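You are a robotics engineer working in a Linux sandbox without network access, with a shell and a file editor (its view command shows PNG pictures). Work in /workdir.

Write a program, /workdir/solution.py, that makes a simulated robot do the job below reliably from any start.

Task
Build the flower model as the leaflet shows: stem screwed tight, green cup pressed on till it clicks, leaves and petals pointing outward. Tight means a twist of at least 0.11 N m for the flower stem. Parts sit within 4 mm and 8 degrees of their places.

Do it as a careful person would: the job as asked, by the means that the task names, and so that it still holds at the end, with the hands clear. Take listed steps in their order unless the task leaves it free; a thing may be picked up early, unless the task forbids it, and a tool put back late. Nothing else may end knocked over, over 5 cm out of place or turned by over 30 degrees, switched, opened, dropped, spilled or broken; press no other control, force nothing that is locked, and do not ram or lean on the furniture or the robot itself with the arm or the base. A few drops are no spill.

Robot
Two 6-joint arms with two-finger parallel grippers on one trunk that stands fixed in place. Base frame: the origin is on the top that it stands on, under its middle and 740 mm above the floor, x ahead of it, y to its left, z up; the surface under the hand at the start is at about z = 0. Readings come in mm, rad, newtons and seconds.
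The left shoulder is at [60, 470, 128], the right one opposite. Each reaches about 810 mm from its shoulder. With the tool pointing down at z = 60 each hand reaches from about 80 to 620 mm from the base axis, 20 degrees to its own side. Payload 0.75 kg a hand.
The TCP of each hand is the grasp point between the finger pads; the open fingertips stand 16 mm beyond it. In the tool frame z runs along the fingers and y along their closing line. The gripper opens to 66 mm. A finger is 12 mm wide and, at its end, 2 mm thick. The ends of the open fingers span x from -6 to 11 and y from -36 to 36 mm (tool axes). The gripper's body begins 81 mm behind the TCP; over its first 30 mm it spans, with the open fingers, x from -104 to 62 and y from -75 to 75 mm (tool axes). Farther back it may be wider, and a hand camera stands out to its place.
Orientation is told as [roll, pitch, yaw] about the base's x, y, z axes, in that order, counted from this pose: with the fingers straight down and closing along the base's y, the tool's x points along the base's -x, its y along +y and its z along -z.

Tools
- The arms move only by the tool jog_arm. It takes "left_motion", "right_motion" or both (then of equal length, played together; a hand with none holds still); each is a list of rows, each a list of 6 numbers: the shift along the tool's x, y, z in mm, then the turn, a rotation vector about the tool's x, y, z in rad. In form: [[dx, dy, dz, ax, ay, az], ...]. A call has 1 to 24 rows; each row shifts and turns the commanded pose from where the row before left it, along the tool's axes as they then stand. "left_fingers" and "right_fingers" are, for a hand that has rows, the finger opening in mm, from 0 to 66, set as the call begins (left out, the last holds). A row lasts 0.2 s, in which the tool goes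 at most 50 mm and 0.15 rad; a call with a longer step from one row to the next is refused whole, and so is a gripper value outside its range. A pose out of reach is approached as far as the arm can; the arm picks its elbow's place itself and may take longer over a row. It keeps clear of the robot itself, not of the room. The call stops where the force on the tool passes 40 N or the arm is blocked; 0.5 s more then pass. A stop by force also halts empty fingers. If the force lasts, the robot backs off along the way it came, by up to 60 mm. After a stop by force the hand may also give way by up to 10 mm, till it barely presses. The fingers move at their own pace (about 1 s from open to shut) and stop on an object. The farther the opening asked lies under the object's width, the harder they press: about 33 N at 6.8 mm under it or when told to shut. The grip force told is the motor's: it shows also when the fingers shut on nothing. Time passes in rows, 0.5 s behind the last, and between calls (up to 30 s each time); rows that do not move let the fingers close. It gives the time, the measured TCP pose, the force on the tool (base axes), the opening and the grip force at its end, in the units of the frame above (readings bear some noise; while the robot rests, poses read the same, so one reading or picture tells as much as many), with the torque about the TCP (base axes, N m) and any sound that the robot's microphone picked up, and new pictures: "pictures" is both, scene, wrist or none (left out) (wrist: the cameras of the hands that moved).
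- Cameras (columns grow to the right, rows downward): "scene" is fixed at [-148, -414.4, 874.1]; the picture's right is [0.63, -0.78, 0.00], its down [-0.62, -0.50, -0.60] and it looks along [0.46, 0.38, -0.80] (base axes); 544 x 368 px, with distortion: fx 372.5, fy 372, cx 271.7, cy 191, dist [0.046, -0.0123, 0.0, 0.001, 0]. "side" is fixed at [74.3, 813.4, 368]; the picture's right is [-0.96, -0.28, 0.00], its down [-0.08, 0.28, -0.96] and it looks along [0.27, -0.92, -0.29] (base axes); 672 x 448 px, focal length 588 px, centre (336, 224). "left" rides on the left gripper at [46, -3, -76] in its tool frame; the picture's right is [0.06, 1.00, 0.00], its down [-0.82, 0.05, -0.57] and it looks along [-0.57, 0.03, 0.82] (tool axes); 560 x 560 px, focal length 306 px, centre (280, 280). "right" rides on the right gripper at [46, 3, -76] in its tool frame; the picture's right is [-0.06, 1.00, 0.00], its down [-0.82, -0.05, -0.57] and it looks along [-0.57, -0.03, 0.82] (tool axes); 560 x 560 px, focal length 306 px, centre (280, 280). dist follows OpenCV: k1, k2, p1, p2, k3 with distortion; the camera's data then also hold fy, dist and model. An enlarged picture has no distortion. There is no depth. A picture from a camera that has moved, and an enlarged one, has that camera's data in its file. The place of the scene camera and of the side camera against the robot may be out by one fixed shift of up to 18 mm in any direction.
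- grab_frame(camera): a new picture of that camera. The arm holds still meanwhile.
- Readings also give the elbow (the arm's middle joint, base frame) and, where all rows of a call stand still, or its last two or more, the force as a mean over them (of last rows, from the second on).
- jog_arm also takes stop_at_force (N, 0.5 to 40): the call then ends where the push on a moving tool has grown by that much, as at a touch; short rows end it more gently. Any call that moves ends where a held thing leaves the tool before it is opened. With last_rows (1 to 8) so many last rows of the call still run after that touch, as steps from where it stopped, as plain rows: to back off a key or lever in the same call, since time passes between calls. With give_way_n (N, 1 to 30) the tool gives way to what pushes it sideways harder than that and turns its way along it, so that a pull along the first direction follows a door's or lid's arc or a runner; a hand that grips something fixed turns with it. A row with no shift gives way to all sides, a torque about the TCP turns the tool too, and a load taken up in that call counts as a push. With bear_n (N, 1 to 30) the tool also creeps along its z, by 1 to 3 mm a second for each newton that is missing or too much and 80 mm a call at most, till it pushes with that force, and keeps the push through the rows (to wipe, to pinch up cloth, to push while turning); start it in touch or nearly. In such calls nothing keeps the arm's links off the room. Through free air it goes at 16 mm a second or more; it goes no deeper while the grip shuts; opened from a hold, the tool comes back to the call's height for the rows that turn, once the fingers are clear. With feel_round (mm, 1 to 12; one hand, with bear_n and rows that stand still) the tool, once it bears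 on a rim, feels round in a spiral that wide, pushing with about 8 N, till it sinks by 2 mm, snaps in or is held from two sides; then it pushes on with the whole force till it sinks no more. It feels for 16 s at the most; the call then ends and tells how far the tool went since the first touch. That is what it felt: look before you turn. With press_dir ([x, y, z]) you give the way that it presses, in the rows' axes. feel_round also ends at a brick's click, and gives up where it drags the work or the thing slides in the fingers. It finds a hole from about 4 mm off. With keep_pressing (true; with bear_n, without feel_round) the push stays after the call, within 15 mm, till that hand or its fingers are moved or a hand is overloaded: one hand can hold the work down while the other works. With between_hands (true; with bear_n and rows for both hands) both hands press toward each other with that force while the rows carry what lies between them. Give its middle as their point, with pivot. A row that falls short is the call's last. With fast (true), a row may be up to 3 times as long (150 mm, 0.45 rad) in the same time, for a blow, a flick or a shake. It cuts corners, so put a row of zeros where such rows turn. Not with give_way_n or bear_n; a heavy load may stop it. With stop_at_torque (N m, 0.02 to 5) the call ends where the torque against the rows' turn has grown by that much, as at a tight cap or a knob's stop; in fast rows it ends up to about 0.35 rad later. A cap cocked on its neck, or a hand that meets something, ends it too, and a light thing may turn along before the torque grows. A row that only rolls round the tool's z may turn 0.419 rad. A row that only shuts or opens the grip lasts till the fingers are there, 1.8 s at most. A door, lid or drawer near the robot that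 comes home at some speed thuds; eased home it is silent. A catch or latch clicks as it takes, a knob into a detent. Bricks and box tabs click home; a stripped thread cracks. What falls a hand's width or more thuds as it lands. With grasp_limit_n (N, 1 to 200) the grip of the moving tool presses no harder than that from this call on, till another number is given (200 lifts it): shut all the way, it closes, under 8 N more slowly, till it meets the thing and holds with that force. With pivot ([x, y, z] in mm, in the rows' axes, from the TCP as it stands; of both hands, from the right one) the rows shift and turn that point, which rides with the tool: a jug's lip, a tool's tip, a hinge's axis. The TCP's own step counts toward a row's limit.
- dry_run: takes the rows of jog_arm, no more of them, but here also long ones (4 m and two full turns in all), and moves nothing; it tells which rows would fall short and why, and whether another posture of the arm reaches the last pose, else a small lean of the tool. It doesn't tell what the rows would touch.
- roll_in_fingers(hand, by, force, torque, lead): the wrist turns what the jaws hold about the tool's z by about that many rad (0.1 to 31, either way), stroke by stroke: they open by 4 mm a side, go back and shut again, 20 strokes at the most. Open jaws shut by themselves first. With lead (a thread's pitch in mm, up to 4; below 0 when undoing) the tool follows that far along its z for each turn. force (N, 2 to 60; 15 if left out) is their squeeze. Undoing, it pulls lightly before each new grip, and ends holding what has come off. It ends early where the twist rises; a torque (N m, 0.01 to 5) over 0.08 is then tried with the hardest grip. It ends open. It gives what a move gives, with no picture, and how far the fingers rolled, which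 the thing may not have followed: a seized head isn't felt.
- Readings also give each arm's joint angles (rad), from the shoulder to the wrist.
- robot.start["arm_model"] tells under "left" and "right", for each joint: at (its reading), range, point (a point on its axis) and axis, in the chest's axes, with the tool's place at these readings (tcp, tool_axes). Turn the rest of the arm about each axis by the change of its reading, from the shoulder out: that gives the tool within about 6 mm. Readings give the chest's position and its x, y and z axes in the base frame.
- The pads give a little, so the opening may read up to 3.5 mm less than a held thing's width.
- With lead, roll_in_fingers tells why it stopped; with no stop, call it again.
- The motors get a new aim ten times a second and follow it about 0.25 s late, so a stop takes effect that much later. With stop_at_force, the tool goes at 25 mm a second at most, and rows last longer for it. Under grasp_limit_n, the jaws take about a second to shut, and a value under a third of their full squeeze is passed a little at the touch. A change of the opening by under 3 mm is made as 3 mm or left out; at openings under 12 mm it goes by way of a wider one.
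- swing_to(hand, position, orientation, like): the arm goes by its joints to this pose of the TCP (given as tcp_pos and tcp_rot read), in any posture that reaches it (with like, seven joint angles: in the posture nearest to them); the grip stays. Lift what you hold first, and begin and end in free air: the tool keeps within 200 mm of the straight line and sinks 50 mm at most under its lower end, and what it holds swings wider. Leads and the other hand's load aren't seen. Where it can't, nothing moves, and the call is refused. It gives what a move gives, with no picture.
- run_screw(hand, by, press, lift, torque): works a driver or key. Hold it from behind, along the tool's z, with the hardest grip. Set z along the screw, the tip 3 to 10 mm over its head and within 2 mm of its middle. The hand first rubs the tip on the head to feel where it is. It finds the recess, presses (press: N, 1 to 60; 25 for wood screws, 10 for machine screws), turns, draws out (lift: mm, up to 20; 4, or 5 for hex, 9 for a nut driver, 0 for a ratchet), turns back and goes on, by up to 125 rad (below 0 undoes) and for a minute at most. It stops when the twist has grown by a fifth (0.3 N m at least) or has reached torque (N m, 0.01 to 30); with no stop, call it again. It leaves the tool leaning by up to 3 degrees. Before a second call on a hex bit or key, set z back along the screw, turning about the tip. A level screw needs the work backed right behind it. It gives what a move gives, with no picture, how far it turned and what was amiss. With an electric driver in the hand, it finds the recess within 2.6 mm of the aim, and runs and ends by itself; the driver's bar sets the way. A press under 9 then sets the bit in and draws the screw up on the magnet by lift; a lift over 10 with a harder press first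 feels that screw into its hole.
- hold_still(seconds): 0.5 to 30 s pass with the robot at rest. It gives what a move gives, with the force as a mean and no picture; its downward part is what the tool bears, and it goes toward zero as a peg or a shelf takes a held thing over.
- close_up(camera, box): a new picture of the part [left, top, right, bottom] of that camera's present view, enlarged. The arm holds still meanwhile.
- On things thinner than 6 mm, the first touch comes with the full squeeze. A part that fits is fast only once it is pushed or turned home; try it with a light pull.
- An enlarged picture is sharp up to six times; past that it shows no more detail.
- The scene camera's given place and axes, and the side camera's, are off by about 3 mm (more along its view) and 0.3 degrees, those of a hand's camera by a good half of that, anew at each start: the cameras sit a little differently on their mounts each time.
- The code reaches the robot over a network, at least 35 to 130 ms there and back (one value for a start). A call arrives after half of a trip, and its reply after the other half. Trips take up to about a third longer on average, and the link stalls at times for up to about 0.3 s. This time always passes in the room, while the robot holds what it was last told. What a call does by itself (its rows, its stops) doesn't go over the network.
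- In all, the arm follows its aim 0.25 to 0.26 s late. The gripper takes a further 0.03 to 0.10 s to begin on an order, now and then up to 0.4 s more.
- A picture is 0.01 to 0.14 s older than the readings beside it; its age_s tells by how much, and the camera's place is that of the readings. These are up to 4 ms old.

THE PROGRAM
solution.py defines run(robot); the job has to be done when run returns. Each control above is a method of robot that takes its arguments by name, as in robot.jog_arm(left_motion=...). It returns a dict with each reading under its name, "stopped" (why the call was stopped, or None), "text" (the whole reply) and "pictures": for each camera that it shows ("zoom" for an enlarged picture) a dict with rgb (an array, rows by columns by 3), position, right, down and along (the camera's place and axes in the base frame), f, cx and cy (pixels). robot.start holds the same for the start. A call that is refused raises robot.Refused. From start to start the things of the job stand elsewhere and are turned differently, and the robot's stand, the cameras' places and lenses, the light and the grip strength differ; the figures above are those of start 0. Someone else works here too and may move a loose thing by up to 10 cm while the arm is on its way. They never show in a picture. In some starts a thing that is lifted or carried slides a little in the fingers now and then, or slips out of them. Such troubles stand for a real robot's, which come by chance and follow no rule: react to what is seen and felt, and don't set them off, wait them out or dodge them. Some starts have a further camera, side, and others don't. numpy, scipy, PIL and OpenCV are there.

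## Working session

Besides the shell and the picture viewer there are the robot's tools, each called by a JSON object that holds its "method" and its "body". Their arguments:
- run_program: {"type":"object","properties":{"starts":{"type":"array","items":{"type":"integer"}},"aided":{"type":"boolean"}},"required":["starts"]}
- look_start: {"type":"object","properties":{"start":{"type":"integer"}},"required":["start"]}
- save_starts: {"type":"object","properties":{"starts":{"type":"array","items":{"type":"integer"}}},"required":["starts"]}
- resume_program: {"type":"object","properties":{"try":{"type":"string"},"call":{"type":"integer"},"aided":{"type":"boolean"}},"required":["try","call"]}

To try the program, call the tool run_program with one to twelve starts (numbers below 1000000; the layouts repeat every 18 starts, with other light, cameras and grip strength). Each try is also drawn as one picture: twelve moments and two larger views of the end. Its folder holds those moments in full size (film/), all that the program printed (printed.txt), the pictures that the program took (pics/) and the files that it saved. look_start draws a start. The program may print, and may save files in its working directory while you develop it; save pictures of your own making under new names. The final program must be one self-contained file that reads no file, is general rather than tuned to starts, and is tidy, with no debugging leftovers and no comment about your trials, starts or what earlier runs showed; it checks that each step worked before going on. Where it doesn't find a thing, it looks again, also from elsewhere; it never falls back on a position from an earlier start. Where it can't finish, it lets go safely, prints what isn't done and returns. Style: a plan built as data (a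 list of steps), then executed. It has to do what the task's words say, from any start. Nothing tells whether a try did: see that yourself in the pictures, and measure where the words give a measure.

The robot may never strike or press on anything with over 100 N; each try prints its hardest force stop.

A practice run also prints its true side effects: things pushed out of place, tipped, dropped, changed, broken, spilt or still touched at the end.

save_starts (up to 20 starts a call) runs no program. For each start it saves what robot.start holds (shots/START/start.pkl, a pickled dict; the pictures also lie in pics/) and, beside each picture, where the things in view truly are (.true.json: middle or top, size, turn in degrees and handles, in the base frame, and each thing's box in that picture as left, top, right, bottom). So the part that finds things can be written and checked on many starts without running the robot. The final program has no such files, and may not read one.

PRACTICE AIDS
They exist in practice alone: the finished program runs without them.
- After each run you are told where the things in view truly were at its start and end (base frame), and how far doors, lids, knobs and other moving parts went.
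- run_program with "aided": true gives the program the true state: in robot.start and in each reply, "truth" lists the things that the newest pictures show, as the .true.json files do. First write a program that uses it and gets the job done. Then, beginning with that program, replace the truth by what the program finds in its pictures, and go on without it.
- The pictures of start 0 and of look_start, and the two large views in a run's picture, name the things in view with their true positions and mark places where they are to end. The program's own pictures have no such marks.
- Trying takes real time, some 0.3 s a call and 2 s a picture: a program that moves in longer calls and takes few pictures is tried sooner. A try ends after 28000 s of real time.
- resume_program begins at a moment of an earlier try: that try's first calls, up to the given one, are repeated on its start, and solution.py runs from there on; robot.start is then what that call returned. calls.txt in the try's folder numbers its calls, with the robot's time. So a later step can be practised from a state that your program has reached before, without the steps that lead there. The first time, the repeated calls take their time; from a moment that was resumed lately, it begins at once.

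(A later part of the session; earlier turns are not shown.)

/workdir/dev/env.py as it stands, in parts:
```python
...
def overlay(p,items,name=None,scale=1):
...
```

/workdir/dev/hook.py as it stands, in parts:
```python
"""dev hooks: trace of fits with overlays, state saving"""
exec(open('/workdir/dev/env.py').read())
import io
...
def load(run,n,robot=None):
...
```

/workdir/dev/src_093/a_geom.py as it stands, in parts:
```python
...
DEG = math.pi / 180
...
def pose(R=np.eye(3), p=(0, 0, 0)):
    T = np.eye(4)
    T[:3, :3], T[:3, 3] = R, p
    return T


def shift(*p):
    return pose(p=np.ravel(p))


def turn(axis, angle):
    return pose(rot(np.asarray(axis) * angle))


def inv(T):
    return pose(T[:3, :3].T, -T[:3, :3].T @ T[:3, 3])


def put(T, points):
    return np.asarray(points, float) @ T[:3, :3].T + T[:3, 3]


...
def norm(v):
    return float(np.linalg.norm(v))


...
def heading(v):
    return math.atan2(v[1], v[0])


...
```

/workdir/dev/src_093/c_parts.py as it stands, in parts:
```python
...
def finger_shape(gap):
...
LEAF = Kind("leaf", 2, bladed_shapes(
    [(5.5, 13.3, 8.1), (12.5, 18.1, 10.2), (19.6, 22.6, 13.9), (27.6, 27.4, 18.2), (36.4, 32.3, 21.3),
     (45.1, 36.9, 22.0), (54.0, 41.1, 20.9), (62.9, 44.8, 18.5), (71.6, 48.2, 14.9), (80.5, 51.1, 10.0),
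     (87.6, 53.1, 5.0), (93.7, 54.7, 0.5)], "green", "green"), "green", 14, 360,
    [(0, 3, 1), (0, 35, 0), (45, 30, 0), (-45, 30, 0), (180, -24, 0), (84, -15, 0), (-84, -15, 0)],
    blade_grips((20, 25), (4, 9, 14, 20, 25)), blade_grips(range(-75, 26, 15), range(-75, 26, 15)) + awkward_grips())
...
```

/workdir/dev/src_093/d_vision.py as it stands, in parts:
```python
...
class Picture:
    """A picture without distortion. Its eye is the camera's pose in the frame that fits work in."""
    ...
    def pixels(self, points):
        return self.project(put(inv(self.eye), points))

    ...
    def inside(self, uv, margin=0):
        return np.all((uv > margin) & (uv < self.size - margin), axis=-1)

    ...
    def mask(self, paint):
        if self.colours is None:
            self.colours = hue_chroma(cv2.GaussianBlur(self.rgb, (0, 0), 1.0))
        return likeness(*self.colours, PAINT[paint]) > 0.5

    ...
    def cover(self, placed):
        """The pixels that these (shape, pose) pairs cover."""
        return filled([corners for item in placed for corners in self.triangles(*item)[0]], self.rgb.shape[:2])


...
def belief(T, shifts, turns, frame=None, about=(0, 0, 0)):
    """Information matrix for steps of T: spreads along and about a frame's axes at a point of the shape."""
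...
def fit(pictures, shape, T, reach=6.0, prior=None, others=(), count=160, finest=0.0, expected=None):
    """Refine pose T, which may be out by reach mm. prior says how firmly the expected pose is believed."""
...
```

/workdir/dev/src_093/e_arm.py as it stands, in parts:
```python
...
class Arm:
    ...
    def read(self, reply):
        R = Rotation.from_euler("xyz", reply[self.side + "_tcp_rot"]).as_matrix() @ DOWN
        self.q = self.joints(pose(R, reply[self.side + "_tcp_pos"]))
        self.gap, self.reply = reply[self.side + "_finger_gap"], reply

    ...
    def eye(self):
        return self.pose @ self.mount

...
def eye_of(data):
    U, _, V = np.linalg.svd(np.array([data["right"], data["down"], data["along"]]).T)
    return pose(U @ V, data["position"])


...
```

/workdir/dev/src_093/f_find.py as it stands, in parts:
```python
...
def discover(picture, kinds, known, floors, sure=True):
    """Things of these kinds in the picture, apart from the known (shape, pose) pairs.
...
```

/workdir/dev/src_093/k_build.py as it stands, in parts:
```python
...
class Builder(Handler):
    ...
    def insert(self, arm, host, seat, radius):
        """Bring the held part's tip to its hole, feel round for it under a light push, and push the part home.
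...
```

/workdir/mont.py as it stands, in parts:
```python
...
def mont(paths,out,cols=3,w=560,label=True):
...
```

View /workdir/v/end093.png

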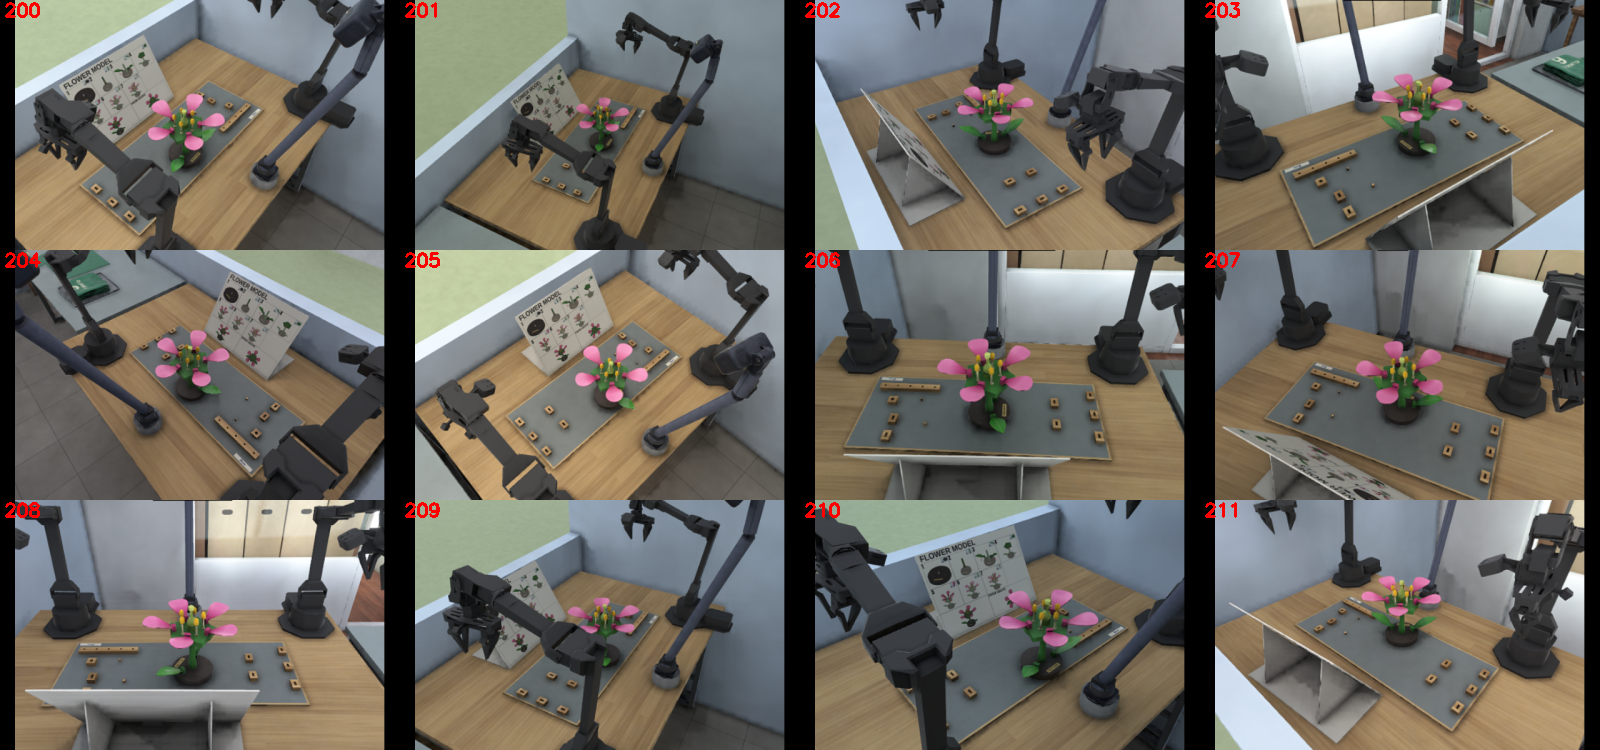

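{"method": "run_program", "body": {"starts": [212,213,214,215,216,217]}}

```text
start 212: the program ran to its end; ended at 1282 s after 954 calls; force stops 0; side effects: none; picture: runs/094_start212/film.png
truly, at the start (base frame, mm): flower model base middle [354.0, 7.0, 26.0], turned -90.0 degrees; model petal middle [128.0, 319.0, 4.0], turned -95.0 degrees; model petal middle [345.0, 284.0, 35.0], turned -90.0 degrees; model petal middle [508.0, 347.0, 8.0], turned -155.0 degrees; model petal middle [300.0, 164.0, 35.0], turned -90.0 degrees; model petal middle [390.0, 164.0, 35.0], turned -90.0 degrees; model leaf middle [460.0, -340.0, 41.0], turned -90.0 degrees; model leaf middle [395.0, -340.0, 41.0], turned -90.0 degrees; model stamen middle [253.0, -195.0, 44.0], turned -90.0 degrees; model stamen middle [253.0, -237.0, 44.0], turned -90.0 degrees; model stamen middle [253.0, -279.0, 44.0], turned -90.0 degrees; model stamen middle [253.0, -321.0, 44.0], turned -90.0 degrees; model stamen middle [253.0, -363.0, 44.0], turned -90.0 degrees; model pistil middle [328.0, -386.0, 47.0], turned -83.0 degrees; flower stem middle [305.0, -230.0, 67.0], turned -90.0 degrees; sepal cup middle [400.0, -195.0, 34.0], turned -90.0 degrees
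truly, at the end (base frame, mm): flower model base middle [356.0, 8.0, 26.0], turned -99.0 degrees; model petal middle [398.0, 90.0, 186.0], turned 63.0 degrees; model petal middle [447.0, -7.0, 185.0], turned -9.0 degrees; model petal middle [370.0, -83.0, 183.0], turned -81.0 degrees; model petal middle [274.0, -34.0, 184.0], turned -153.0 degrees; model petal middle [291.0, 73.0, 185.0], turned 135.0 degrees; model leaf middle [316.0, -67.0, 50.0], turned -119.0 degrees; model leaf middle [339.0, 92.0, 50.0], turned 101.0 degrees; model stamen middle [386.0, 23.0, 195.0], turned -168.0 degrees; model stamen middle [351.0, 41.0, 195.0], turned -70.0 degrees; model stamen middle [323.0, 13.0, 194.0], turned -142.0 degrees; model stamen middle [380.0, -16.0, 194.0], turned -32.0 degrees; model stamen middle [340.0, -23.0, 194.0], turned -55.0 degrees; model pistil middle [356.0, 7.0, 213.0], turned -66.0 degrees; flower stem middle [356.0, 8.0, 91.0], turned -100.0 degrees; sepal cup middle [349.0, 9.0, 163.0], turned -99.0 degrees
set the cup on the stem: the right arm was stopped: stopped in row 8 (right hand): the held thing left the tool; the commanded pose is now the measured one
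put in stamen 1: the stamen cannot be taken as planned
The flower is built.

start 213: the program ran to its end; ended at 1057 s after 790 calls; force stops 0; side effects: none; picture: runs/094_start213/film.png
truly, at the start (base frame, mm): flower model base middle [350.0, -17.0, 26.0], turned -12.0 degrees; model petal middle [199.0, 316.0, 15.0], turned 4.0 degrees; model petal middle [330.0, 283.0, 35.0], turned -89.0 degrees; model petal middle [497.0, 357.0, 4.0], turned -72.0 degrees; model petal middle [286.0, 163.0, 35.0], turned -89.0 degrees; model petal middle [376.0, 164.0, 35.0], turned -89.0 degrees; model leaf middle [501.0, -376.0, 3.0], turned -108.0 degrees; model leaf middle [329.0, -402.0, 7.0], turned 116.0 degrees; model stamen middle [245.0, -197.0, 44.0], turned -89.0 degrees; model stamen middle [245.0, -239.0, 44.0], turned -89.0 degrees; model stamen middle [246.0, -281.0, 44.0], turned -89.0 degrees; model stamen middle [247.0, -323.0, 44.0], turned -89.0 degrees; model stamen middle [247.0, -365.0, 44.0], turned -89.0 degrees; model pistil middle [211.0, -376.0, 47.0], turned 107.0 degrees; flower stem middle [297.0, -231.0, 67.0], turned -89.0 degrees; sepal cup middle [391.0, -195.0, 34.0], turned -89.0 degrees
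truly, at the end (base frame, mm): flower model base middle [350.0, -17.0, 26.0], turned -12.0 degrees; model petal middle [441.0, -4.0, 185.0], turned 8.0 degrees; model petal middle [267.0, 25.0, 184.0], turned 152.0 degrees; model petal middle [390.0, -101.0, 184.0], turned -64.0 degrees; model petal middle [365.0, 73.0, 185.0], turned 80.0 degrees; model petal middle [283.0, -82.0, 183.0], turned -136.0 degrees; model leaf middle [422.0, -62.0, 50.0], turned -31.0 degrees; model leaf middle [265.0, -30.0, 50.0], turned -172.0 degrees; model stamen middle [373.0, 6.0, 195.0], turned -121.0 degrees; model stamen middle [334.0, 12.0, 194.0], turned -56.0 degrees; model stamen middle [379.0, -34.0, 194.0], turned -60.0 degrees; model stamen middle [343.0, -52.0, 194.0], turned -55.0 degrees; model stamen middle [315.0, -23.0, 194.0], turned -82.0 degrees; model pistil middle [349.0, -18.0, 213.0], turned 175.0 degrees; flower stem middle [350.0, -17.0, 91.0], turned 163.0 degrees; sepal cup middle [342.0, -19.0, 163.0], turned -82.0 degrees
put in petal 4: the fingers missed the petal
The flower is built.

start 214: the program ran to its end; ended at 1088 s after 803 calls; force stops 0; side effects: none; picture: runs/094_start214/film.png
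truly, at the start (base frame, mm): flower model base middle [256.0, 46.0, 26.0], turned 87.0 degrees; model petal middle [258.0, 398.0, 14.0], turned -45.0 degrees; model petal middle [345.0, 334.0, 35.0], turned -90.0 degrees; model petal middle [430.0, 334.0, 35.0], turned -90.0 degrees; model petal middle [300.0, 214.0, 35.0], turned -90.0 degrees; model petal middle [390.0, 214.0, 35.0], turned -90.0 degrees; model leaf middle [460.0, -290.0, 41.0], turned -90.0 degrees; model leaf middle [395.0, -290.0, 41.0], turned -90.0 degrees; model stamen middle [253.0, -145.0, 44.0], turned -90.0 degrees; model stamen middle [253.0, -187.0, 44.0], turned -90.0 degrees; model stamen middle [253.0, -229.0, 44.0], turned -90.0 degrees; model stamen middle [253.0, -271.0, 44.0], turned -90.0 degrees; model stamen middle [253.0, -313.0, 44.0], turned -90.0 degrees; model pistil middle [196.0, -188.0, 47.0], turned 141.0 degrees; flower stem middle [305.0, -180.0, 67.0], turned -90.0 degrees; sepal cup middle [400.0, -145.0, 34.0], turned -90.0 degrees
truly, at the end (base frame, mm): flower model base middle [256.0, 45.0, 26.0], turned 87.0 degrees; model petal middle [328.0, -13.0, 184.0], turned -39.0 degrees; model petal middle [232.0, 133.0, 185.0], turned 105.0 degrees; model petal middle [223.0, -42.0, 183.0], turned -111.0 degrees; model petal middle [164.0, 49.0, 184.0], turned 177.0 degrees; model petal middle [333.0, 95.0, 185.0], turned 33.0 degrees; model leaf middle [281.0, -37.0, 50.0], turned -73.0 degrees; model leaf middle [290.0, 124.0, 50.0], turned 67.0 degrees; model stamen middle [268.0, 76.0, 195.0], turned 54.0 degrees; model stamen middle [228.0, 25.0, 194.0], turned -101.0 degrees; model stamen middle [265.0, 11.0, 194.0], turned -58.0 degrees; model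 stamen middle [230.0, 66.0, 194.0], turned -147.0 degrees; model stamen middle [290.0, 42.0, 194.0], turned -70.0 degrees; model pistil middle [256.0, 44.0, 213.0], turned 148.0 degrees; flower stem middle [256.0, 45.0, 91.0], turned -79.0 degrees; sepal cup middle [250.0, 41.0, 163.0], turned -57.0 degrees
The flower is built.

start 215: the program ran to its end; ended at 1353 s after 965 calls; force stops 0; side effects: none; picture: runs/094_start215/film.png
truly, at the start (base frame, mm): flower model base middle [263.0, 36.0, 26.0], turned -171.0 degrees; model petal middle [203.0, 389.0, 11.0], turned -54.0 degrees; model petal middle [328.0, 335.0, 35.0], turned -89.0 degrees; model petal middle [523.0, 321.0, 4.0], turned 113.0 degrees; model petal middle [286.0, 214.0, 35.0], turned -89.0 degrees; model petal middle [376.0, 216.0, 35.0], turned -89.0 degrees; model leaf middle [523.0, -363.0, 3.0], turned 29.0 degrees; model leaf middle [393.0, -288.0, 41.0], turned -89.0 degrees; model stamen middle [248.0, -146.0, 44.0], turned -89.0 degrees; model stamen middle [249.0, -188.0, 44.0], turned -89.0 degrees; model stamen middle [250.0, -230.0, 44.0], turned -89.0 degrees; model stamen middle [251.0, -272.0, 44.0], turned -89.0 degrees; model stamen middle [252.0, -314.0, 44.0], turned -89.0 degrees; model pistil middle [325.0, -347.0, 47.0], turned -175.0 degrees; flower stem middle [301.0, -180.0, 67.0], turned -89.0 degrees; sepal cup middle [394.0, -142.0, 34.0], turned -89.0 degrees
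truly, at the end (base frame, mm): flower model base middle [263.0, 36.0, 26.0], turned -171.0 degrees; model petal middle [199.0, 103.0, 184.0], turned 134.0 degrees; model petal middle [180.0, -4.0, 184.0], turned -154.0 degrees; model petal middle [275.0, -55.0, 184.0], turned -82.0 degrees; model petal middle [306.0, 118.0, 184.0], turned 62.0 degrees; model petal middle [354.0, 20.0, 184.0], turned -10.0 degrees; model leaf middle [179.0, 53.0, 50.0], turned 169.0 degrees; model leaf middle [338.0, 77.0, 50.0], turned 29.0 degrees; model stamen middle [230.0, 42.0, 194.0], turned -165.0 degrees; model stamen middle [246.0, 6.0, 194.0], turned -43.0 degrees; model stamen middle [286.0, 11.0, 194.0], turned -28.0 degrees; model stamen middle [293.0, 50.0, 194.0], turned -93.0 degrees; model stamen middle [258.0, 69.0, 194.0], turned 163.0 degrees; model pistil middle [263.0, 36.0, 213.0], turned -128.0 degrees; flower stem middle [263.0, 36.0, 91.0], turned -85.0 degrees; sepal cup middle [256.0, 37.0, 163.0], turned -100.0 degrees
put in leaf 2: the fingers missed the leaf
put in leaf 2: the fingers missed the leaf
put in leaf 2: the fingers missed the leaf
put in leaf 2: the fingers missed the leaf
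put in leaf 2: the fingers missed the leaf
put in leaf 2: the fingers missed the leaf
put in leaf 2: the leaf is not where it was
The flower is built.

start 216: the program ran to its end; ended at 1109 s after 848 calls; force stops 0; side effects: none; picture: runs/094_start216/film.png
truly, at the start (base frame, mm): flower model base middle [338.0, -11.0, 26.0], turned 87.0 degrees; model petal middle [213.0, 347.0, 5.0], turned 25.0 degrees; model petal middle [345.0, 284.0, 35.0], turned -90.0 degrees; model petal middle [430.0, 284.0, 35.0], turned -90.0 degrees; model petal middle [300.0, 164.0, 35.0], turned -90.0 degrees; model petal middle [390.0, 164.0, 35.0], turned -90.0 degrees; model leaf middle [460.0, -340.0, 41.0], turned -90.0 degrees; model leaf middle [341.0, -431.0, 3.0], turned -166.0 degrees; model stamen middle [253.0, -195.0, 44.0], turned -90.0 degrees; model stamen middle [253.0, -237.0, 44.0], turned -90.0 degrees; model stamen middle [253.0, -279.0, 44.0], turned -90.0 degrees; model stamen middle [253.0, -321.0, 44.0], turned -90.0 degrees; model stamen middle [253.0, -363.0, 44.0], turned -90.0 degrees; model pistil middle [278.0, -137.0, 47.0], turned 37.0 degrees; flower stem middle [305.0, -230.0, 67.0], turned -90.0 degrees; sepal cup middle [400.0, -195.0, 34.0], turned -90.0 degrees
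truly, at the end (base frame, mm): flower model base middle [339.0, -10.0, 26.0], turned 87.0 degrees; model petal middle [315.0, 78.0, 186.0], turned 105.0 degrees; model petal middle [410.0, -70.0, 184.0], turned -39.0 degrees; model petal middle [416.0, 38.0, 186.0], turned 33.0 degrees; model petal middle [305.0, -97.0, 183.0], turned -111.0 degrees; model petal middle [247.0, -6.0, 184.0], turned 177.0 degrees; model leaf middle [372.0, 69.0, 50.0], turned 67.0 degrees; model leaf middle [364.0, -92.0, 50.0], turned -73.0 degrees; model stamen middle [350.0, 20.0, 195.0], turned -128.0 degrees; model stamen middle [372.0, -13.0, 194.0], turned -153.0 degrees; model stamen middle [312.0, 10.0, 195.0], turned -157.0 degrees; model stamen middle [310.0, -30.0, 194.0], turned -102.0 degrees; model stamen middle [347.0, -44.0, 194.0], turned -36.0 degrees; model pistil middle [338.0, -12.0, 213.0], turned 169.0 degrees; flower stem middle [339.0, -10.0, 91.0], turned -78.0 degrees; sepal cup middle [332.0, -15.0, 163.0], turned -57.0 degrees
put in petal 5: the fingers do not get round the petal
The flower is built.

start 217: the program ran to its end; ended at 1086 s after 801 calls; force stops 0; side effects: none; picture: runs/094_start217/film.png
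truly, at the start (base frame, mm): flower model base middle [332.0, 121.0, 26.0], turned -175.0 degrees; model petal middle [126.0, 320.0, 4.0], turned -31.0 degrees; model petal middle [343.0, 392.0, 35.0], turned -90.0 degrees; model petal middle [510.0, 430.0, 5.0], turned 116.0 degrees; model petal middle [297.0, 272.0, 35.0], turned -90.0 degrees; model petal middle [387.0, 272.0, 35.0], turned -90.0 degrees; model leaf middle [474.0, -306.0, 7.0], turned 96.0 degrees; model leaf middle [391.0, -233.0, 41.0], turned -90.0 degrees; model stamen middle [249.0, -87.0, 44.0], turned -90.0 degrees; model stamen middle [249.0, -129.0, 44.0], turned -90.0 degrees; model stamen middle [249.0, -171.0, 44.0], turned -90.0 degrees; model stamen middle [249.0, -213.0, 44.0], turned -90.0 degrees; model stamen middle [248.0, -255.0, 44.0], turned -90.0 degrees; model pistil middle [296.0, -249.0, 47.0], turned -95.0 degrees; flower stem middle [301.0, -122.0, 67.0], turned -90.0 degrees; sepal cup middle [396.0, -87.0, 34.0], turned -90.0 degrees
truly, at the end (base frame, mm): flower model base middle [332.0, 121.0, 26.0], turned -174.0 degrees; model petal middle [247.0, 85.0, 183.0], turned -157.0 degrees; model petal middle [422.0, 99.0, 185.0], turned -13.0 degrees; model petal middle [339.0, 28.0, 183.0], turned -85.0 degrees; model petal middle [271.0, 190.0, 185.0], turned 131.0 degrees; model petal middle [380.0, 199.0, 187.0], turned 59.0 degrees; model leaf middle [409.0, 158.0, 50.0], turned 26.0 degrees; model leaf middle [249.0, 142.0, 50.0], turned 166.0 degrees; model stamen middle [329.0, 154.0, 195.0], turned -83.0 degrees; model stamen middle [363.0, 133.0, 195.0], turned -128.0 degrees; model stamen middle [299.0, 127.0, 194.0], turned -81.0 degrees; model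 stamen middle [354.0, 94.0, 194.0], turned 56.0 degrees; model stamen middle [314.0, 91.0, 194.0], turned 13.0 degrees; model pistil middle [331.0, 119.0, 213.0], turned -162.0 degrees; flower stem middle [332.0, 121.0, 91.0], turned -66.0 degrees; sepal cup middle [325.0, 122.0, 163.0], turned -103.0 degrees
The flower is built.
```

```bash
cd /workdir; md5sum solution.py dev/solution_093.py; ls runs/094_start215/film | tr '\n' ' '; echo; python3 - <<'E'
import json,glob,os
for f in sorted(glob.glob('runs/094_start215/pics/*.json'),key=lambda f:int(os.path.basename(f).split('_')[0])):
    n=int(os.path.basename(f).split('_')[0])
    if 195<n<440:
        d=json.load(open(f));p=d.get('position')
        print(os.path.basename(f)[:-5],[round(x) for x in p] if p else '',end='; ')
E
```

```text
147cf407ac649868913c220d50fb32dc  solution.py
147cf407ac649868913c220d50fb32dc  dev/solution_093.py
00_0s.png 01_48s.png 02_83s.png 03_150s.png 04_211s.png 05_328s.png 06_451s.png 07_664s.png 08_782s.png 09_970s.png 10_1135s.png 11_1353s.png 
303_zoom [217, 129, 213]; 304_zoom [217, 129, 213]; 307_right [387, -205, 167]; 308_zoom [387, -205, 167]; 311_zoom [388, -204, 141]; 319_zoom [390, -204, 140]; 322_zoom [76, -181, 141]; 329_zoom [92, -161, 153]; 332_left [138, -86, 74]; 333_zoom [138, -86, 74]; 336_zoom [130, -103, 58]; 342_zoom [122, -115, 48]; 346_zoom [353, 90, 141]; 348_zoom [354, 90, 141]; 362_zoom [355, 91, 150]; 365_right [493, -364, 130]; 366_zoom [492, -364, 130]; 368_zoom [494, -382, 101]; 372_zoom [496, -379, 73]; 382_right [488, -385, 102]; 383_zoom [488, -385, 102]; 386_zoom [497, -379, 79]; 398_right [503, -387, 116]; 399_zoom [503, -387, 116]; 402_zoom [504, -377, 91]; 410_left [253, 197, 386]; 412_left [224, 237, 393]; 414_left [328, 298, 406]; 416_left [52,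 181, 416]; 420_right [253, -195, 389]; 422_right [223, -236, 390]; 424_right [325, -298, 407]; 426_right [50, -185, 414]; 428_right [530, -368, 133]; 429_zoom [530, -368, 133]; 432_zoom [535, -372, 106]; 
```

```bash
cd /workdir; sed -n '/^def blade_grips/,/^def /p;/^LEAF = /,/^PETAL/p;/^SOFT/p;/^BLOCK_WIDTH/p' src/c_parts.py | head -70; grep -n "SOFT\|BLOCK_WIDTH" src/c_parts.py | head
```

```text
def blade_grips(behind, over):
    """On the block's sides, the camera behind the block or over the blade. The hand leans toward the blade by these."""
    return [Grip(grip(5 + 0.15 * max(out - 10, 0), yaw, out if yaw else -out, -0.1 * max(out - 5, 0)), 14.0,
                 0.6 * bool(yaw) + (out / 30) ** 2) for yaw, outward in ((0, behind), (180, over)) for out in outward]


def awkward_grips():
LEAF = Kind("leaf", 2, bladed_shapes(
    [(5.5, 13.3, 8.1), (12.5, 18.1, 10.2), (19.6, 22.6, 13.9), (27.6, 27.4, 18.2), (36.4, 32.3, 21.3),
     (45.1, 36.9, 22.0), (54.0, 41.1, 20.9), (62.9, 44.8, 18.5), (71.6, 48.2, 14.9), (80.5, 51.1, 10.0),
     (87.6, 53.1, 5.0), (93.7, 54.7, 0.5)], "green", "green"), "green", 14, 360,
    [(0, 3, 1), (0, 35, 0), (45, 30, 0), (-45, 30, 0), (180, -24, 0), (84, -15, 0), (-84, -15, 0)],
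    blade_grips((20, 25), (4, 9, 14, 20, 25)), blade_grips(range(-75, 26, 15), range(-75, 26, 15)) + awkward_grips())
PETAL = Kind("petal", 5, bladed_shapes(
109:STEM_FOOT, BLOCK_WIDTH, SOFT = 0.3, 18.0, 0.75
```

```bash
cd /workdir/runs/094_start215/pics; ls | grep -E '^(4[2-9][0-9]|5[0-4][0-9])_.*png' | tr '\n' ' '; python3 /workdir/mont.py /workdir/v/m215.png 4 380 365_right.png 368_zoom.png 372_zoom.png 383_zoom.png 386_zoom.png 399_zoom.png 402_zoom.png 432_zoom.png; sed -n '/^def awkward_grips/,/^$/p;/^def grip(/,/^$/p' /workdir/src/c_parts.py
```

```text
420_right.png 422_right.png 424_right.png 426_right.png 428_right.png 429_zoom.png 432_zoom.png 444_right.png 445_zoom.png 446_zoom.png 448_zoom.png 451_zoom.png 462_right.png 463_zoom.png 466_zoom.png 479_left.png 481_left.png 483_left.png 486_left.png 489_right.png 491_right.png 493_right.png 495_right.png 497_right.png 498_zoom.png 499_zoom.png 501_right.png 502_zoom.png 505_right.png 506_zoom.png 509_zoom.png 516_zoom.png 520_zoom.png 526_zoom.png 529_left.png 530_zoom.png 534_zoom.png 541_zoom.png 544_zoom.png 546_zoom.png def grip(z, yaw=0.0, lean=0.0, x=0.0):
    """The tool's pose in a part's frame, with the middle of the fingertips at (x, 0, z). Angles are degrees."""
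    return tool_pose([x, 0, z], yaw * DEG, lean * DEG) @ shift(-TIPS)

def awkward_grips():
    """From behind on the block of a blade that lies on its back; on the neck of one whose block is out of reach."""
    return ([Grip(grip(13, yaw, -lean if yaw else lean), 14.0, 6 + (lean - 140) / 10 + bool(yaw))
             for yaw in (0, 180) for lean in range(140, 165, 4)]
            + [Grip(grip(z, yaw, out if yaw else -out, x), width, 4 + x / 5 + (out / 40) ** 2)
               for x, z, width in ((4, 11, 17), (13, 12, 25), (21, 16, 34)) for yaw in (0, 180)
               for out in range(-60, 31, 10)])
```

View /workdir/v/m215.png

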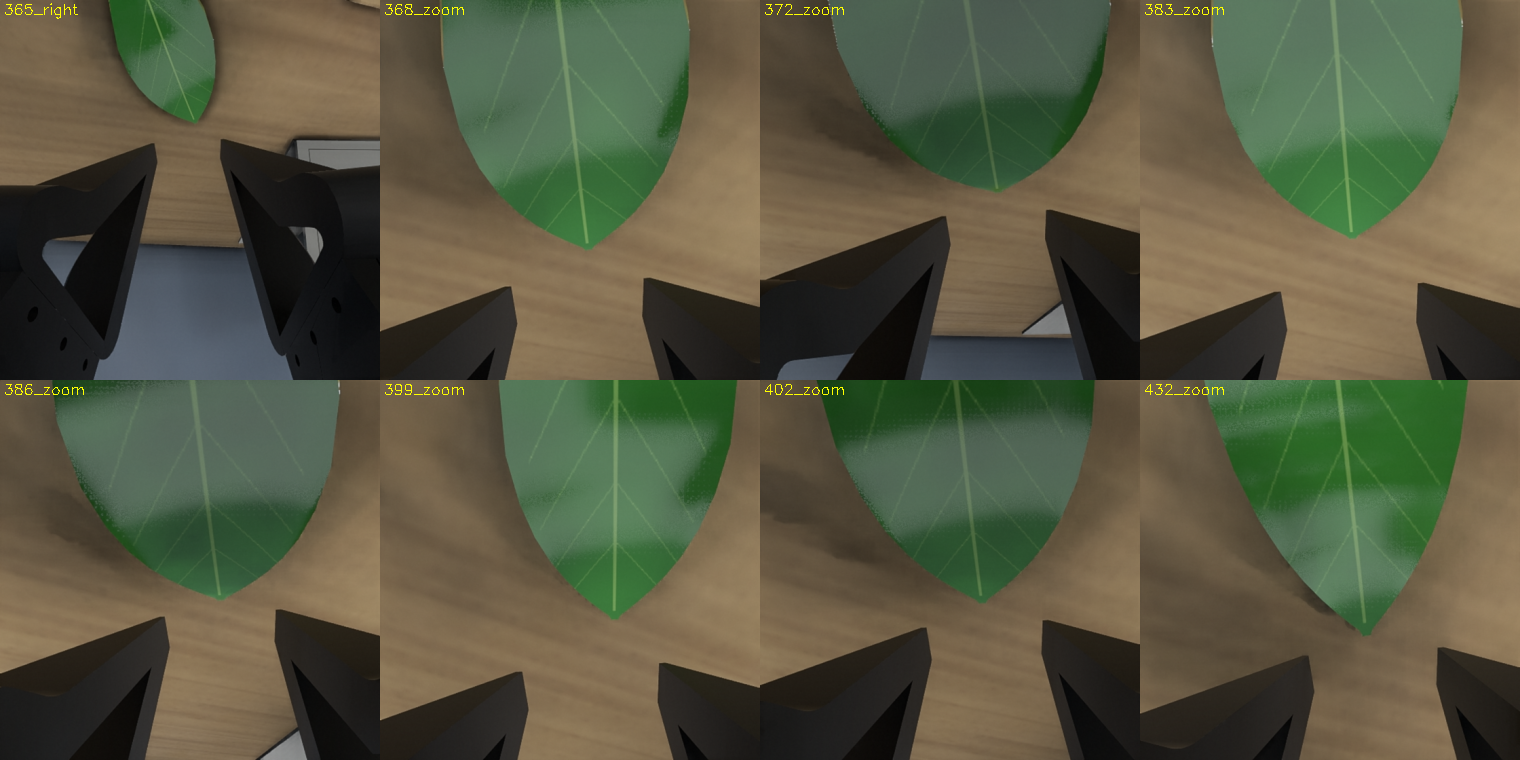

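```bash
cd /workdir; cat src/f_find.py | sed -n 1,58p; sed -n '/^class Picture/,/def mask/p' src/d_vision.py | head -50; python3 - <<'E'
import json,glob,os,numpy as np
P=np.array([523,-363,10.])
for f in sorted(glob.glob('/workdir/runs/094_start215/pics/*.json'),key=lambda f:int(os.path.basename(f).split('_')[0])):
    n=int(os.path.basename(f).split('_')[0]);d=json.load(open(f))
    if n<200 or 476<n<510:
        if 'scene' in f or 'side' in f: continue
        v=P-d['position'];z=v@d['along'];u=d['cx']+d['f']*(v@d['right'])/z;w=d['cy']+d['f']*(v@d['down'])/z
        if z>0 and 0<u<560 and 0<w<560: print(os.path.basename(f)[:-5],int(u),int(w),int(z),int(d['f']),end='; ')
E
```

```text
# ----------------------------------------------------------------------------
# Finding things: blobs of a paint are matched with silhouettes, and the best matches are fitted.
# ----------------------------------------------------------------------------
def resting_poses(kind, floor):
    """Poses over the origin, each with a flag that tells whether the thing stands upright in it."""
    for roll, pitch, height in kind.rests:
        upright = roll == 0 and pitch < 10
        period = kind.period if upright else 360
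        for yaw in np.arange(0, period or 1, 15 if period != 72 else 9):
            T = turn(Z, yaw * DEG) @ turn(Y, pitch * DEG) @ turn(X, roll * DEG)
            yield shift(0, 0, floor + height - put(T, kind.shape.points)[:, 2].min()) @ T, upright


def matches(picture, evidence, centre, area, kind, floor):
    """Poses in which the kind's patch would explain the blob at centre, with a score for each."""
    depth = put(inv(picture.eye), picture.on_level(centre, floor + 25))[2]
    zoom = min(30 / kind.patch.radius, 1.5) * depth / picture.f
    side, border = 80, 25
    corner = centre - (side / 2 + border) / zoom
    crop = cv2.warpAffine(np.float32(evidence), np.c_[np.eye(2) * zoom, (0.5 - corner) * zoom - 0.5],
                          (side + 2 * border,) * 2, borderValue=0.5)
    found = []
    for T, upright in resting_poses(kind, floor):
        middle = put(T, kind.patch.middle)
        start = picture.on_level(centre, middle[2])
        inside = filled((picture.triangles(kind.patch, shift(start - middle) @ T)[0] - centre) * zoom + side / 2,
                        (side, side))
        if not 0.3 < area * zoom ** 2 / (inside.sum() + 1) < 15:
            continue
        ring = grown(inside, 4) & ~grown(inside, 1)
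        template = (inside / max(inside.sum(), 1) - 0.6 * ring / max(ring.sum(), 1)).astype(np.float32)
        _, score, _, place = cv2.minMaxLoc(cv2.matchTemplate(crop, template, cv2.TM_CCORR))
        spot = picture.on_level(centre + (np.array(place) - border) / zoom, middle[2])
        found.append((score + 0.03 * upright, kind, shift(spot - middle) @ T, upright))
    return found


def identify(picture, candidates, others, sure):
    """The best fit among these matches, as a kind and a fit."""
    best, tried = None, []
    candidates = sorted(candidates, key=lambda match: -match[0])
    for score, kind, T, upright in candidates:
        if score < max(0.42, candidates[0][0] - 0.22) or len(tried) == 14 or best and best[1].score > 0.85:
            break
        if any(kind is other and norm(gap_between(T, U)[3:]) < 20 * DEG for other, U in tried):
            continue
        tried.append((kind, T))
        tilt = math.hypot(0.03 if upright else 0.25, 0 if sure else 0.05)
        prior = belief(T, (12, 12, 5 if sure else 15), (tilt, tilt, 0.3), np.eye(4), kind.patch.middle)
        found = fit([picture], kind.bare if upright and kind is not PISTIL else kind.shape, T, 7, prior, others, 100)
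        if found.seen >= 25 and (best is None or found.score > best[1].score):
            best = kind, found
    return best if best and best[1].score > 0.5 else None


def discover(picture, kinds, known, floors, sure=True):
class Picture:
    """A picture without distortion. Its eye is the camera's pose in the frame that fits work in."""

    def __init__(self, data, eye, gains=(1, 1, 1), screens=()):
        self.rgb = np.asarray(data["rgb"], np.float32) * np.asarray(gains, np.float32)
        self.f, self.centre = data["f"], np.array([data["cx"], data["cy"]])
        self.size = np.array(self.rgb.shape[1::-1])
        self.eye, self.screens = eye, list(screens)
        self.blurred, self.colours = {}, None

    def project(self, points):
        """Pixels of points that are given in the camera's frame."""
        return self.centre + self.f * points[..., :2] / np.maximum(points[..., 2:], 1.0)

    def pixels(self, points):
        return self.project(put(inv(self.eye), points))

    def rays(self, uv):
        uv = (np.asarray(uv, float) - self.centre) / self.f
        return np.concatenate([uv, np.ones_like(uv[..., :1])], -1) @ self.eye[:3, :3].T

    def on_level(self, uv, z):
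        ray = self.rays(uv)
        return self.eye[:3, 3] + ray * (z - self.eye[2, 3]) / np.minimum(ray[..., 2:], -1e-3)

    def inside(self, uv, margin=0):
        return np.all((uv > margin) & (uv < self.size - margin), axis=-1)

    def sample(self, uv, blur=0.8):
        if blur not in self.blurred:
            self.blurred[blur] = cv2.GaussianBlur(self.rgb, (0, 0), blur)
        uv = (uv - 0.5).astype(np.float32)
        return cv2.remap(self.blurred[blur], uv[..., 0], uv[..., 1], cv2.INTER_LINEAR,
                         borderMode=cv2.BORDER_REPLICATE)

    def mask(self, paint):
000_right 196 267 347 306; 009_left 227 389 716 306; 076_right 340 225 431 306; 077_zoom 202 337 431 1844; 081_right 250 430 577 306; 085_right 181 253 442 306; 090_left 227 387 717 306; 100_left 295 499 811 306; 481_left 225 389 714 306; 493_right 342 221 429 306; 495_right 248 432 577 306; 497_right 220 302 129 306; 498_zoom 184 289 129 510; 499_zoom 228 253 128 557; 501_right 291 151 295 306; 502_zoom 326 352 295 1151; 505_right 297 296 157 306; 506_zoom 311 353 156 635; 509_zoom 312 372 136 583; 
```

```bash
cd /workdir; cat > dev/t_flip.py <<'E'
exec(open('/workdir/dev/env.py').read())
from PIL import Image
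def pic(n):
    f=f'/workdir/runs/094_start215/pics/{n}';d=json.load(open(f+'.json'));d['rgb']=np.array(Image.open(f+'.png').convert('RGB'));return Picture(d,eye_of(d))
ims=[]
for n in ('076_right','077_zoom','493_right','501_right','502_zoom'):
    p=pic(n);F=[f for _,f in discover(p,[LEAF],[],lambda px:[0],False) if norm(put(f.pose,LEAF.shape.middle)[:2]-[523,-363])<70]
    for f in F:
        print(n,'%.2f'%f.score,f.seen,f.pose[:3,3],'yaw %.0f'%(heading(f.pose[:3,0])/DEG),'up %.2f'%f.pose[2,2])
        m=put(f.pose,LEAF.patch.middle);U=shift(m)@turn(Z,math.pi)@shift(-m)@f.pose
        g=fit([p],LEAF.shape,U,7,belief(U,(12,12,15),(.25,.25,.3),np.eye(4),LEAF.patch.middle));print('    flipped %.2f'%g.score,g.seen,g.pose[:3,3])
    ims.append(overlay(p,[(LEAF.shape,f.pose) for f in F]))
    if 'zoom' in n: ims.append(np.uint8(p.mask('green')[...,None].repeat(3,2)*255))
sys.path.insert(0,'/workdir');from mont import mont
mont(ims,'/workdir/v/flip.png',4,380)
E
python3 dev/t_flip.py; sed -n '/def mask/,/^$/p' src/d_vision.py; sed -n 3,16p src/b_shape.py
```

```text
076_right 0.86 97 [ 490.25 -376.69   12.85] yaw 30 up 0.80
    flipped 0.61 94 [ 584.06 -311.65    6.8 ]
077_zoom 0.81 152 [ 491.26 -377.7     8.52] yaw 32 up 0.83
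    flipped 0.50 246 [ 585.94 -316.63   -0.44]
501_right 0.98 149 [ 476.12 -396.63   12.64] yaw 25 up 0.82
    flipped 0.64 127 [ 577.07 -346.78   -1.55]
502_zoom 0.89 149 [ 476.44 -396.28   10.8 ] yaw 25 up 0.82
    flipped 0.58 245 [ 578.11 -347.2    -1.72]
    def mask(self, paint):
        if self.colours is None:
            self.colours = hue_chroma(cv2.GaussianBlur(self.rgb, (0, 0), 1.0))
        return likeness(*self.colours, PAINT[paint]) > 0.5

# ----------------------------------------------------------------------------
# Shapes: triangle meshes whose faces carry a paint.
# ----------------------------------------------------------------------------
# hue and its half width (degrees), least and most chroma, shade (0 black .. 9 bright)
Paint = namedtuple("Paint", "hue width least most shade")
PAINTS = {
    "air": None,
    "pink": Paint(-8, 30, 0.16, 9, 7),
    "magenta": Paint(-2, 30, 0.25, 9, 4),
    "green": Paint(150, 27, 0.16, 9, 5),
    "green side": Paint(150, 27, 0.16, 9, 3),
    "lime": Paint(115, 22, 0.2, 9, 7),
    "lime side": Paint(115, 24, 0.2, 9, 4),
    "yellow": Paint(70, 16, 0.72, 9, 7),
```

View /workdir/v/flip.png

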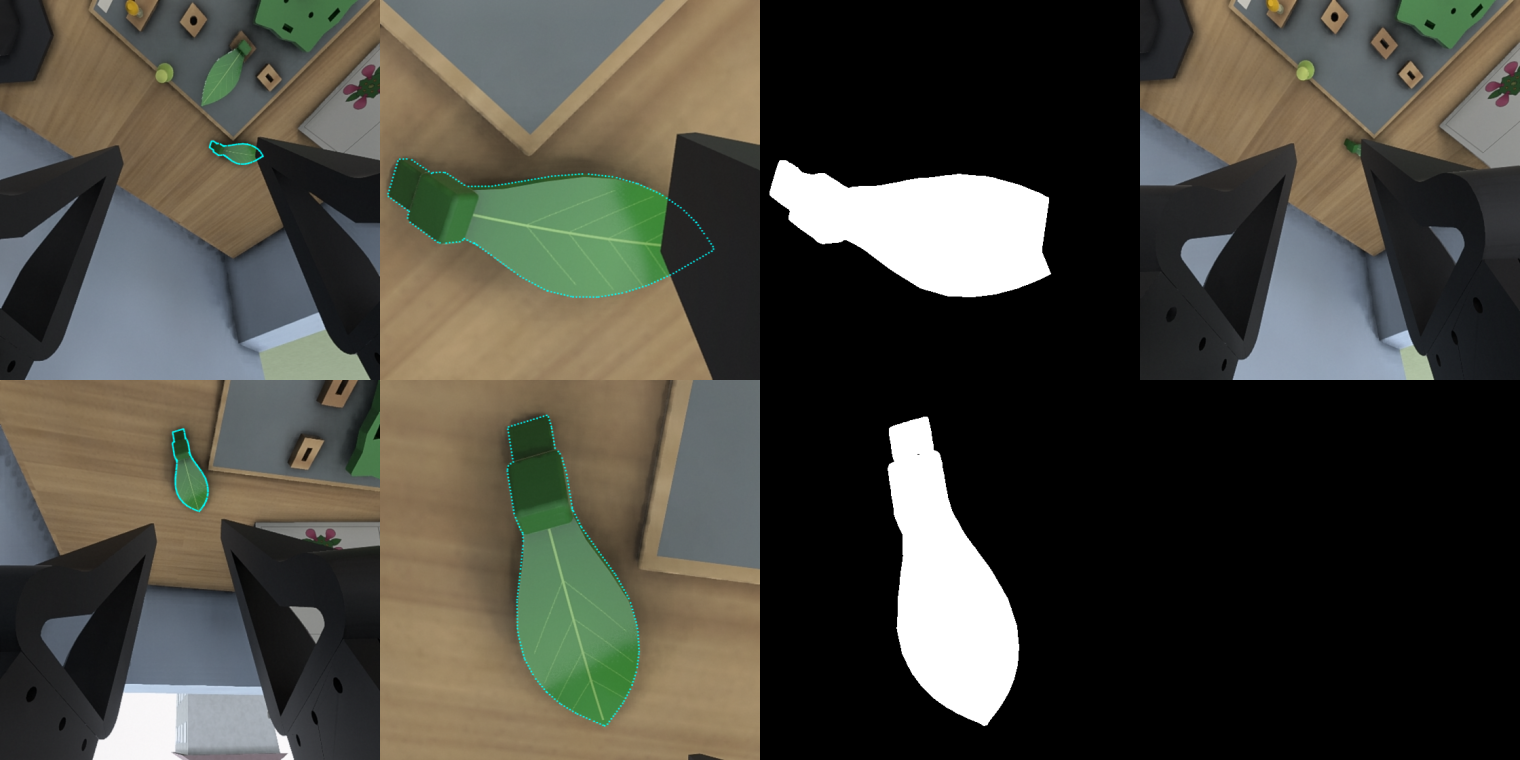

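```bash
cd /workdir; cat > dev/t_flip.py <<'E'
exec(open('/workdir/dev/env.py').read())
from PIL import Image
mount=eye_of(dict(position=[46,3,-76],right=[-.06,1,0],down=[-.82,-.05,-.57],along=[-.57,-.03,.82]))
def pic(n):
    f=f'/workdir/runs/094_start215/pics/{n}';d=json.load(open(f+'.json'));d['rgb']=np.array(Image.open(f+'.png').convert('RGB'));e=eye_of(d);return Picture(d,e,(1,1,1),[(finger_shape(66),e@inv(mount))])
for n in ('076_right','077_zoom'):
    p=pic(n);F=[f for _,f in discover(p,[LEAF],[],lambda px:[0],False) if norm(put(f.pose,LEAF.shape.middle)[:2]-[523,-363])<70]
    for f in F:
        m=put(f.pose,LEAF.patch.middle);U=shift(m)@turn(Z,math.pi)@shift(-m)@f.pose
        g=fit([p],LEAF.shape,U,7,belief(U,(12,12,15),(.25,.25,.3),np.eye(4),LEAF.patch.middle))
        for h in (f,g):
            uv=p.pixels(h.pose[:3,3]);print(n,'%.2f'%h.score,h.seen,h.pose[:3,3],'yaw %.0f'%(heading(h.pose[:3,0])/DEG),'up %.2f'%h.pose[2,2],uv,p.inside(uv,1) and 'covered' if p.inside(uv,1) and p.cover(p.screens)[int(uv[1]),int(uv[0])] else 'free' if p.inside(uv,1) else 'outside')
E
python3 dev/t_flip.py; sed -n '/def triangles/,/^def /p' src/d_vision.py | head -40
```

```text
076_right 0.97 85 [ 490.32 -376.97   12.  ] yaw 32 up 0.82 [318.1  216.96] free
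076_right 0.92 61 [ 583.09 -312.18    6.94] yaw -148 up 0.91 [394.47 227.94] covered
077_zoom 0.95 131 [ 491.33 -377.74    8.32] yaw 32 up 0.83 [ 65.27 287.51] free
077_zoom 0.69 170 [ 588.19 -317.65   -4.86] yaw -149 up 0.94 [503.6 361.9] covered
    def triangles(self, shape, T):
        """Pixels, depths and paints of the faces that the camera sees from the front."""
        T = inv(self.eye) @ T
        points = put(T, shape.points)
        keep = shape.facing(T) & (points[shape.faces, 2].min(1) > 4)
        faces = shape.faces[keep]
        return self.project(points)[faces], points[faces, 2], shape.paint[keep]

    def cover(self, placed):
        """The pixels that these (shape, pose) pairs cover."""
        return filled([corners for item in placed for corners in self.triangles(*item)[0]], self.rgb.shape[:2])


def filled(triangles, size):
```

```bash
cd /workdir; md5sum solution.py dev/solution_093.py; diff -rq src dev/src_093; ls src; wc -l solution.py; cat build.py; cat dev/sub.py
```

```text
147cf407ac649868913c220d50fb32dc  solution.py
147cf407ac649868913c220d50fb32dc  dev/solution_093.py
a_geom.py
b_shape.py
c_parts.py
d_vision.py
e_arm.py
f_find.py
g_room.py
h_choose.py
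i_survey.py
j_handle.py
k_build.py
l_plan.py
2237 solution.py
"""build.py [dev]: concatenates src into solution.py without the development lines"""
import glob,re,sys,ast
if len(sys.argv)>1:
    open('solution.py','w').write("exec(open('/workdir/dev/hook.py').read())\ndef run(robot): "+sys.argv[1]+"\n");sys.exit()
out=[]
for f in sorted(glob.glob('src/[a-z]_*.py')):
    for l in open(f):
        if re.match(r'\s*(tr|dump)\(',l) or l.rstrip().endswith('# dev'): continue
        out.append(l)
s=''.join(out);ast.parse(s)
open('solution.py','w').write(s);print(len(out),'lines')
def sub(f,a,b):
    f='/workdir/src/'+f+'.py' if '/' not in f else f
    s=open(f).read();assert s.count(a)==1,(f,a,s.count(a));open(f,'w').write(s.replace(a,b))
```

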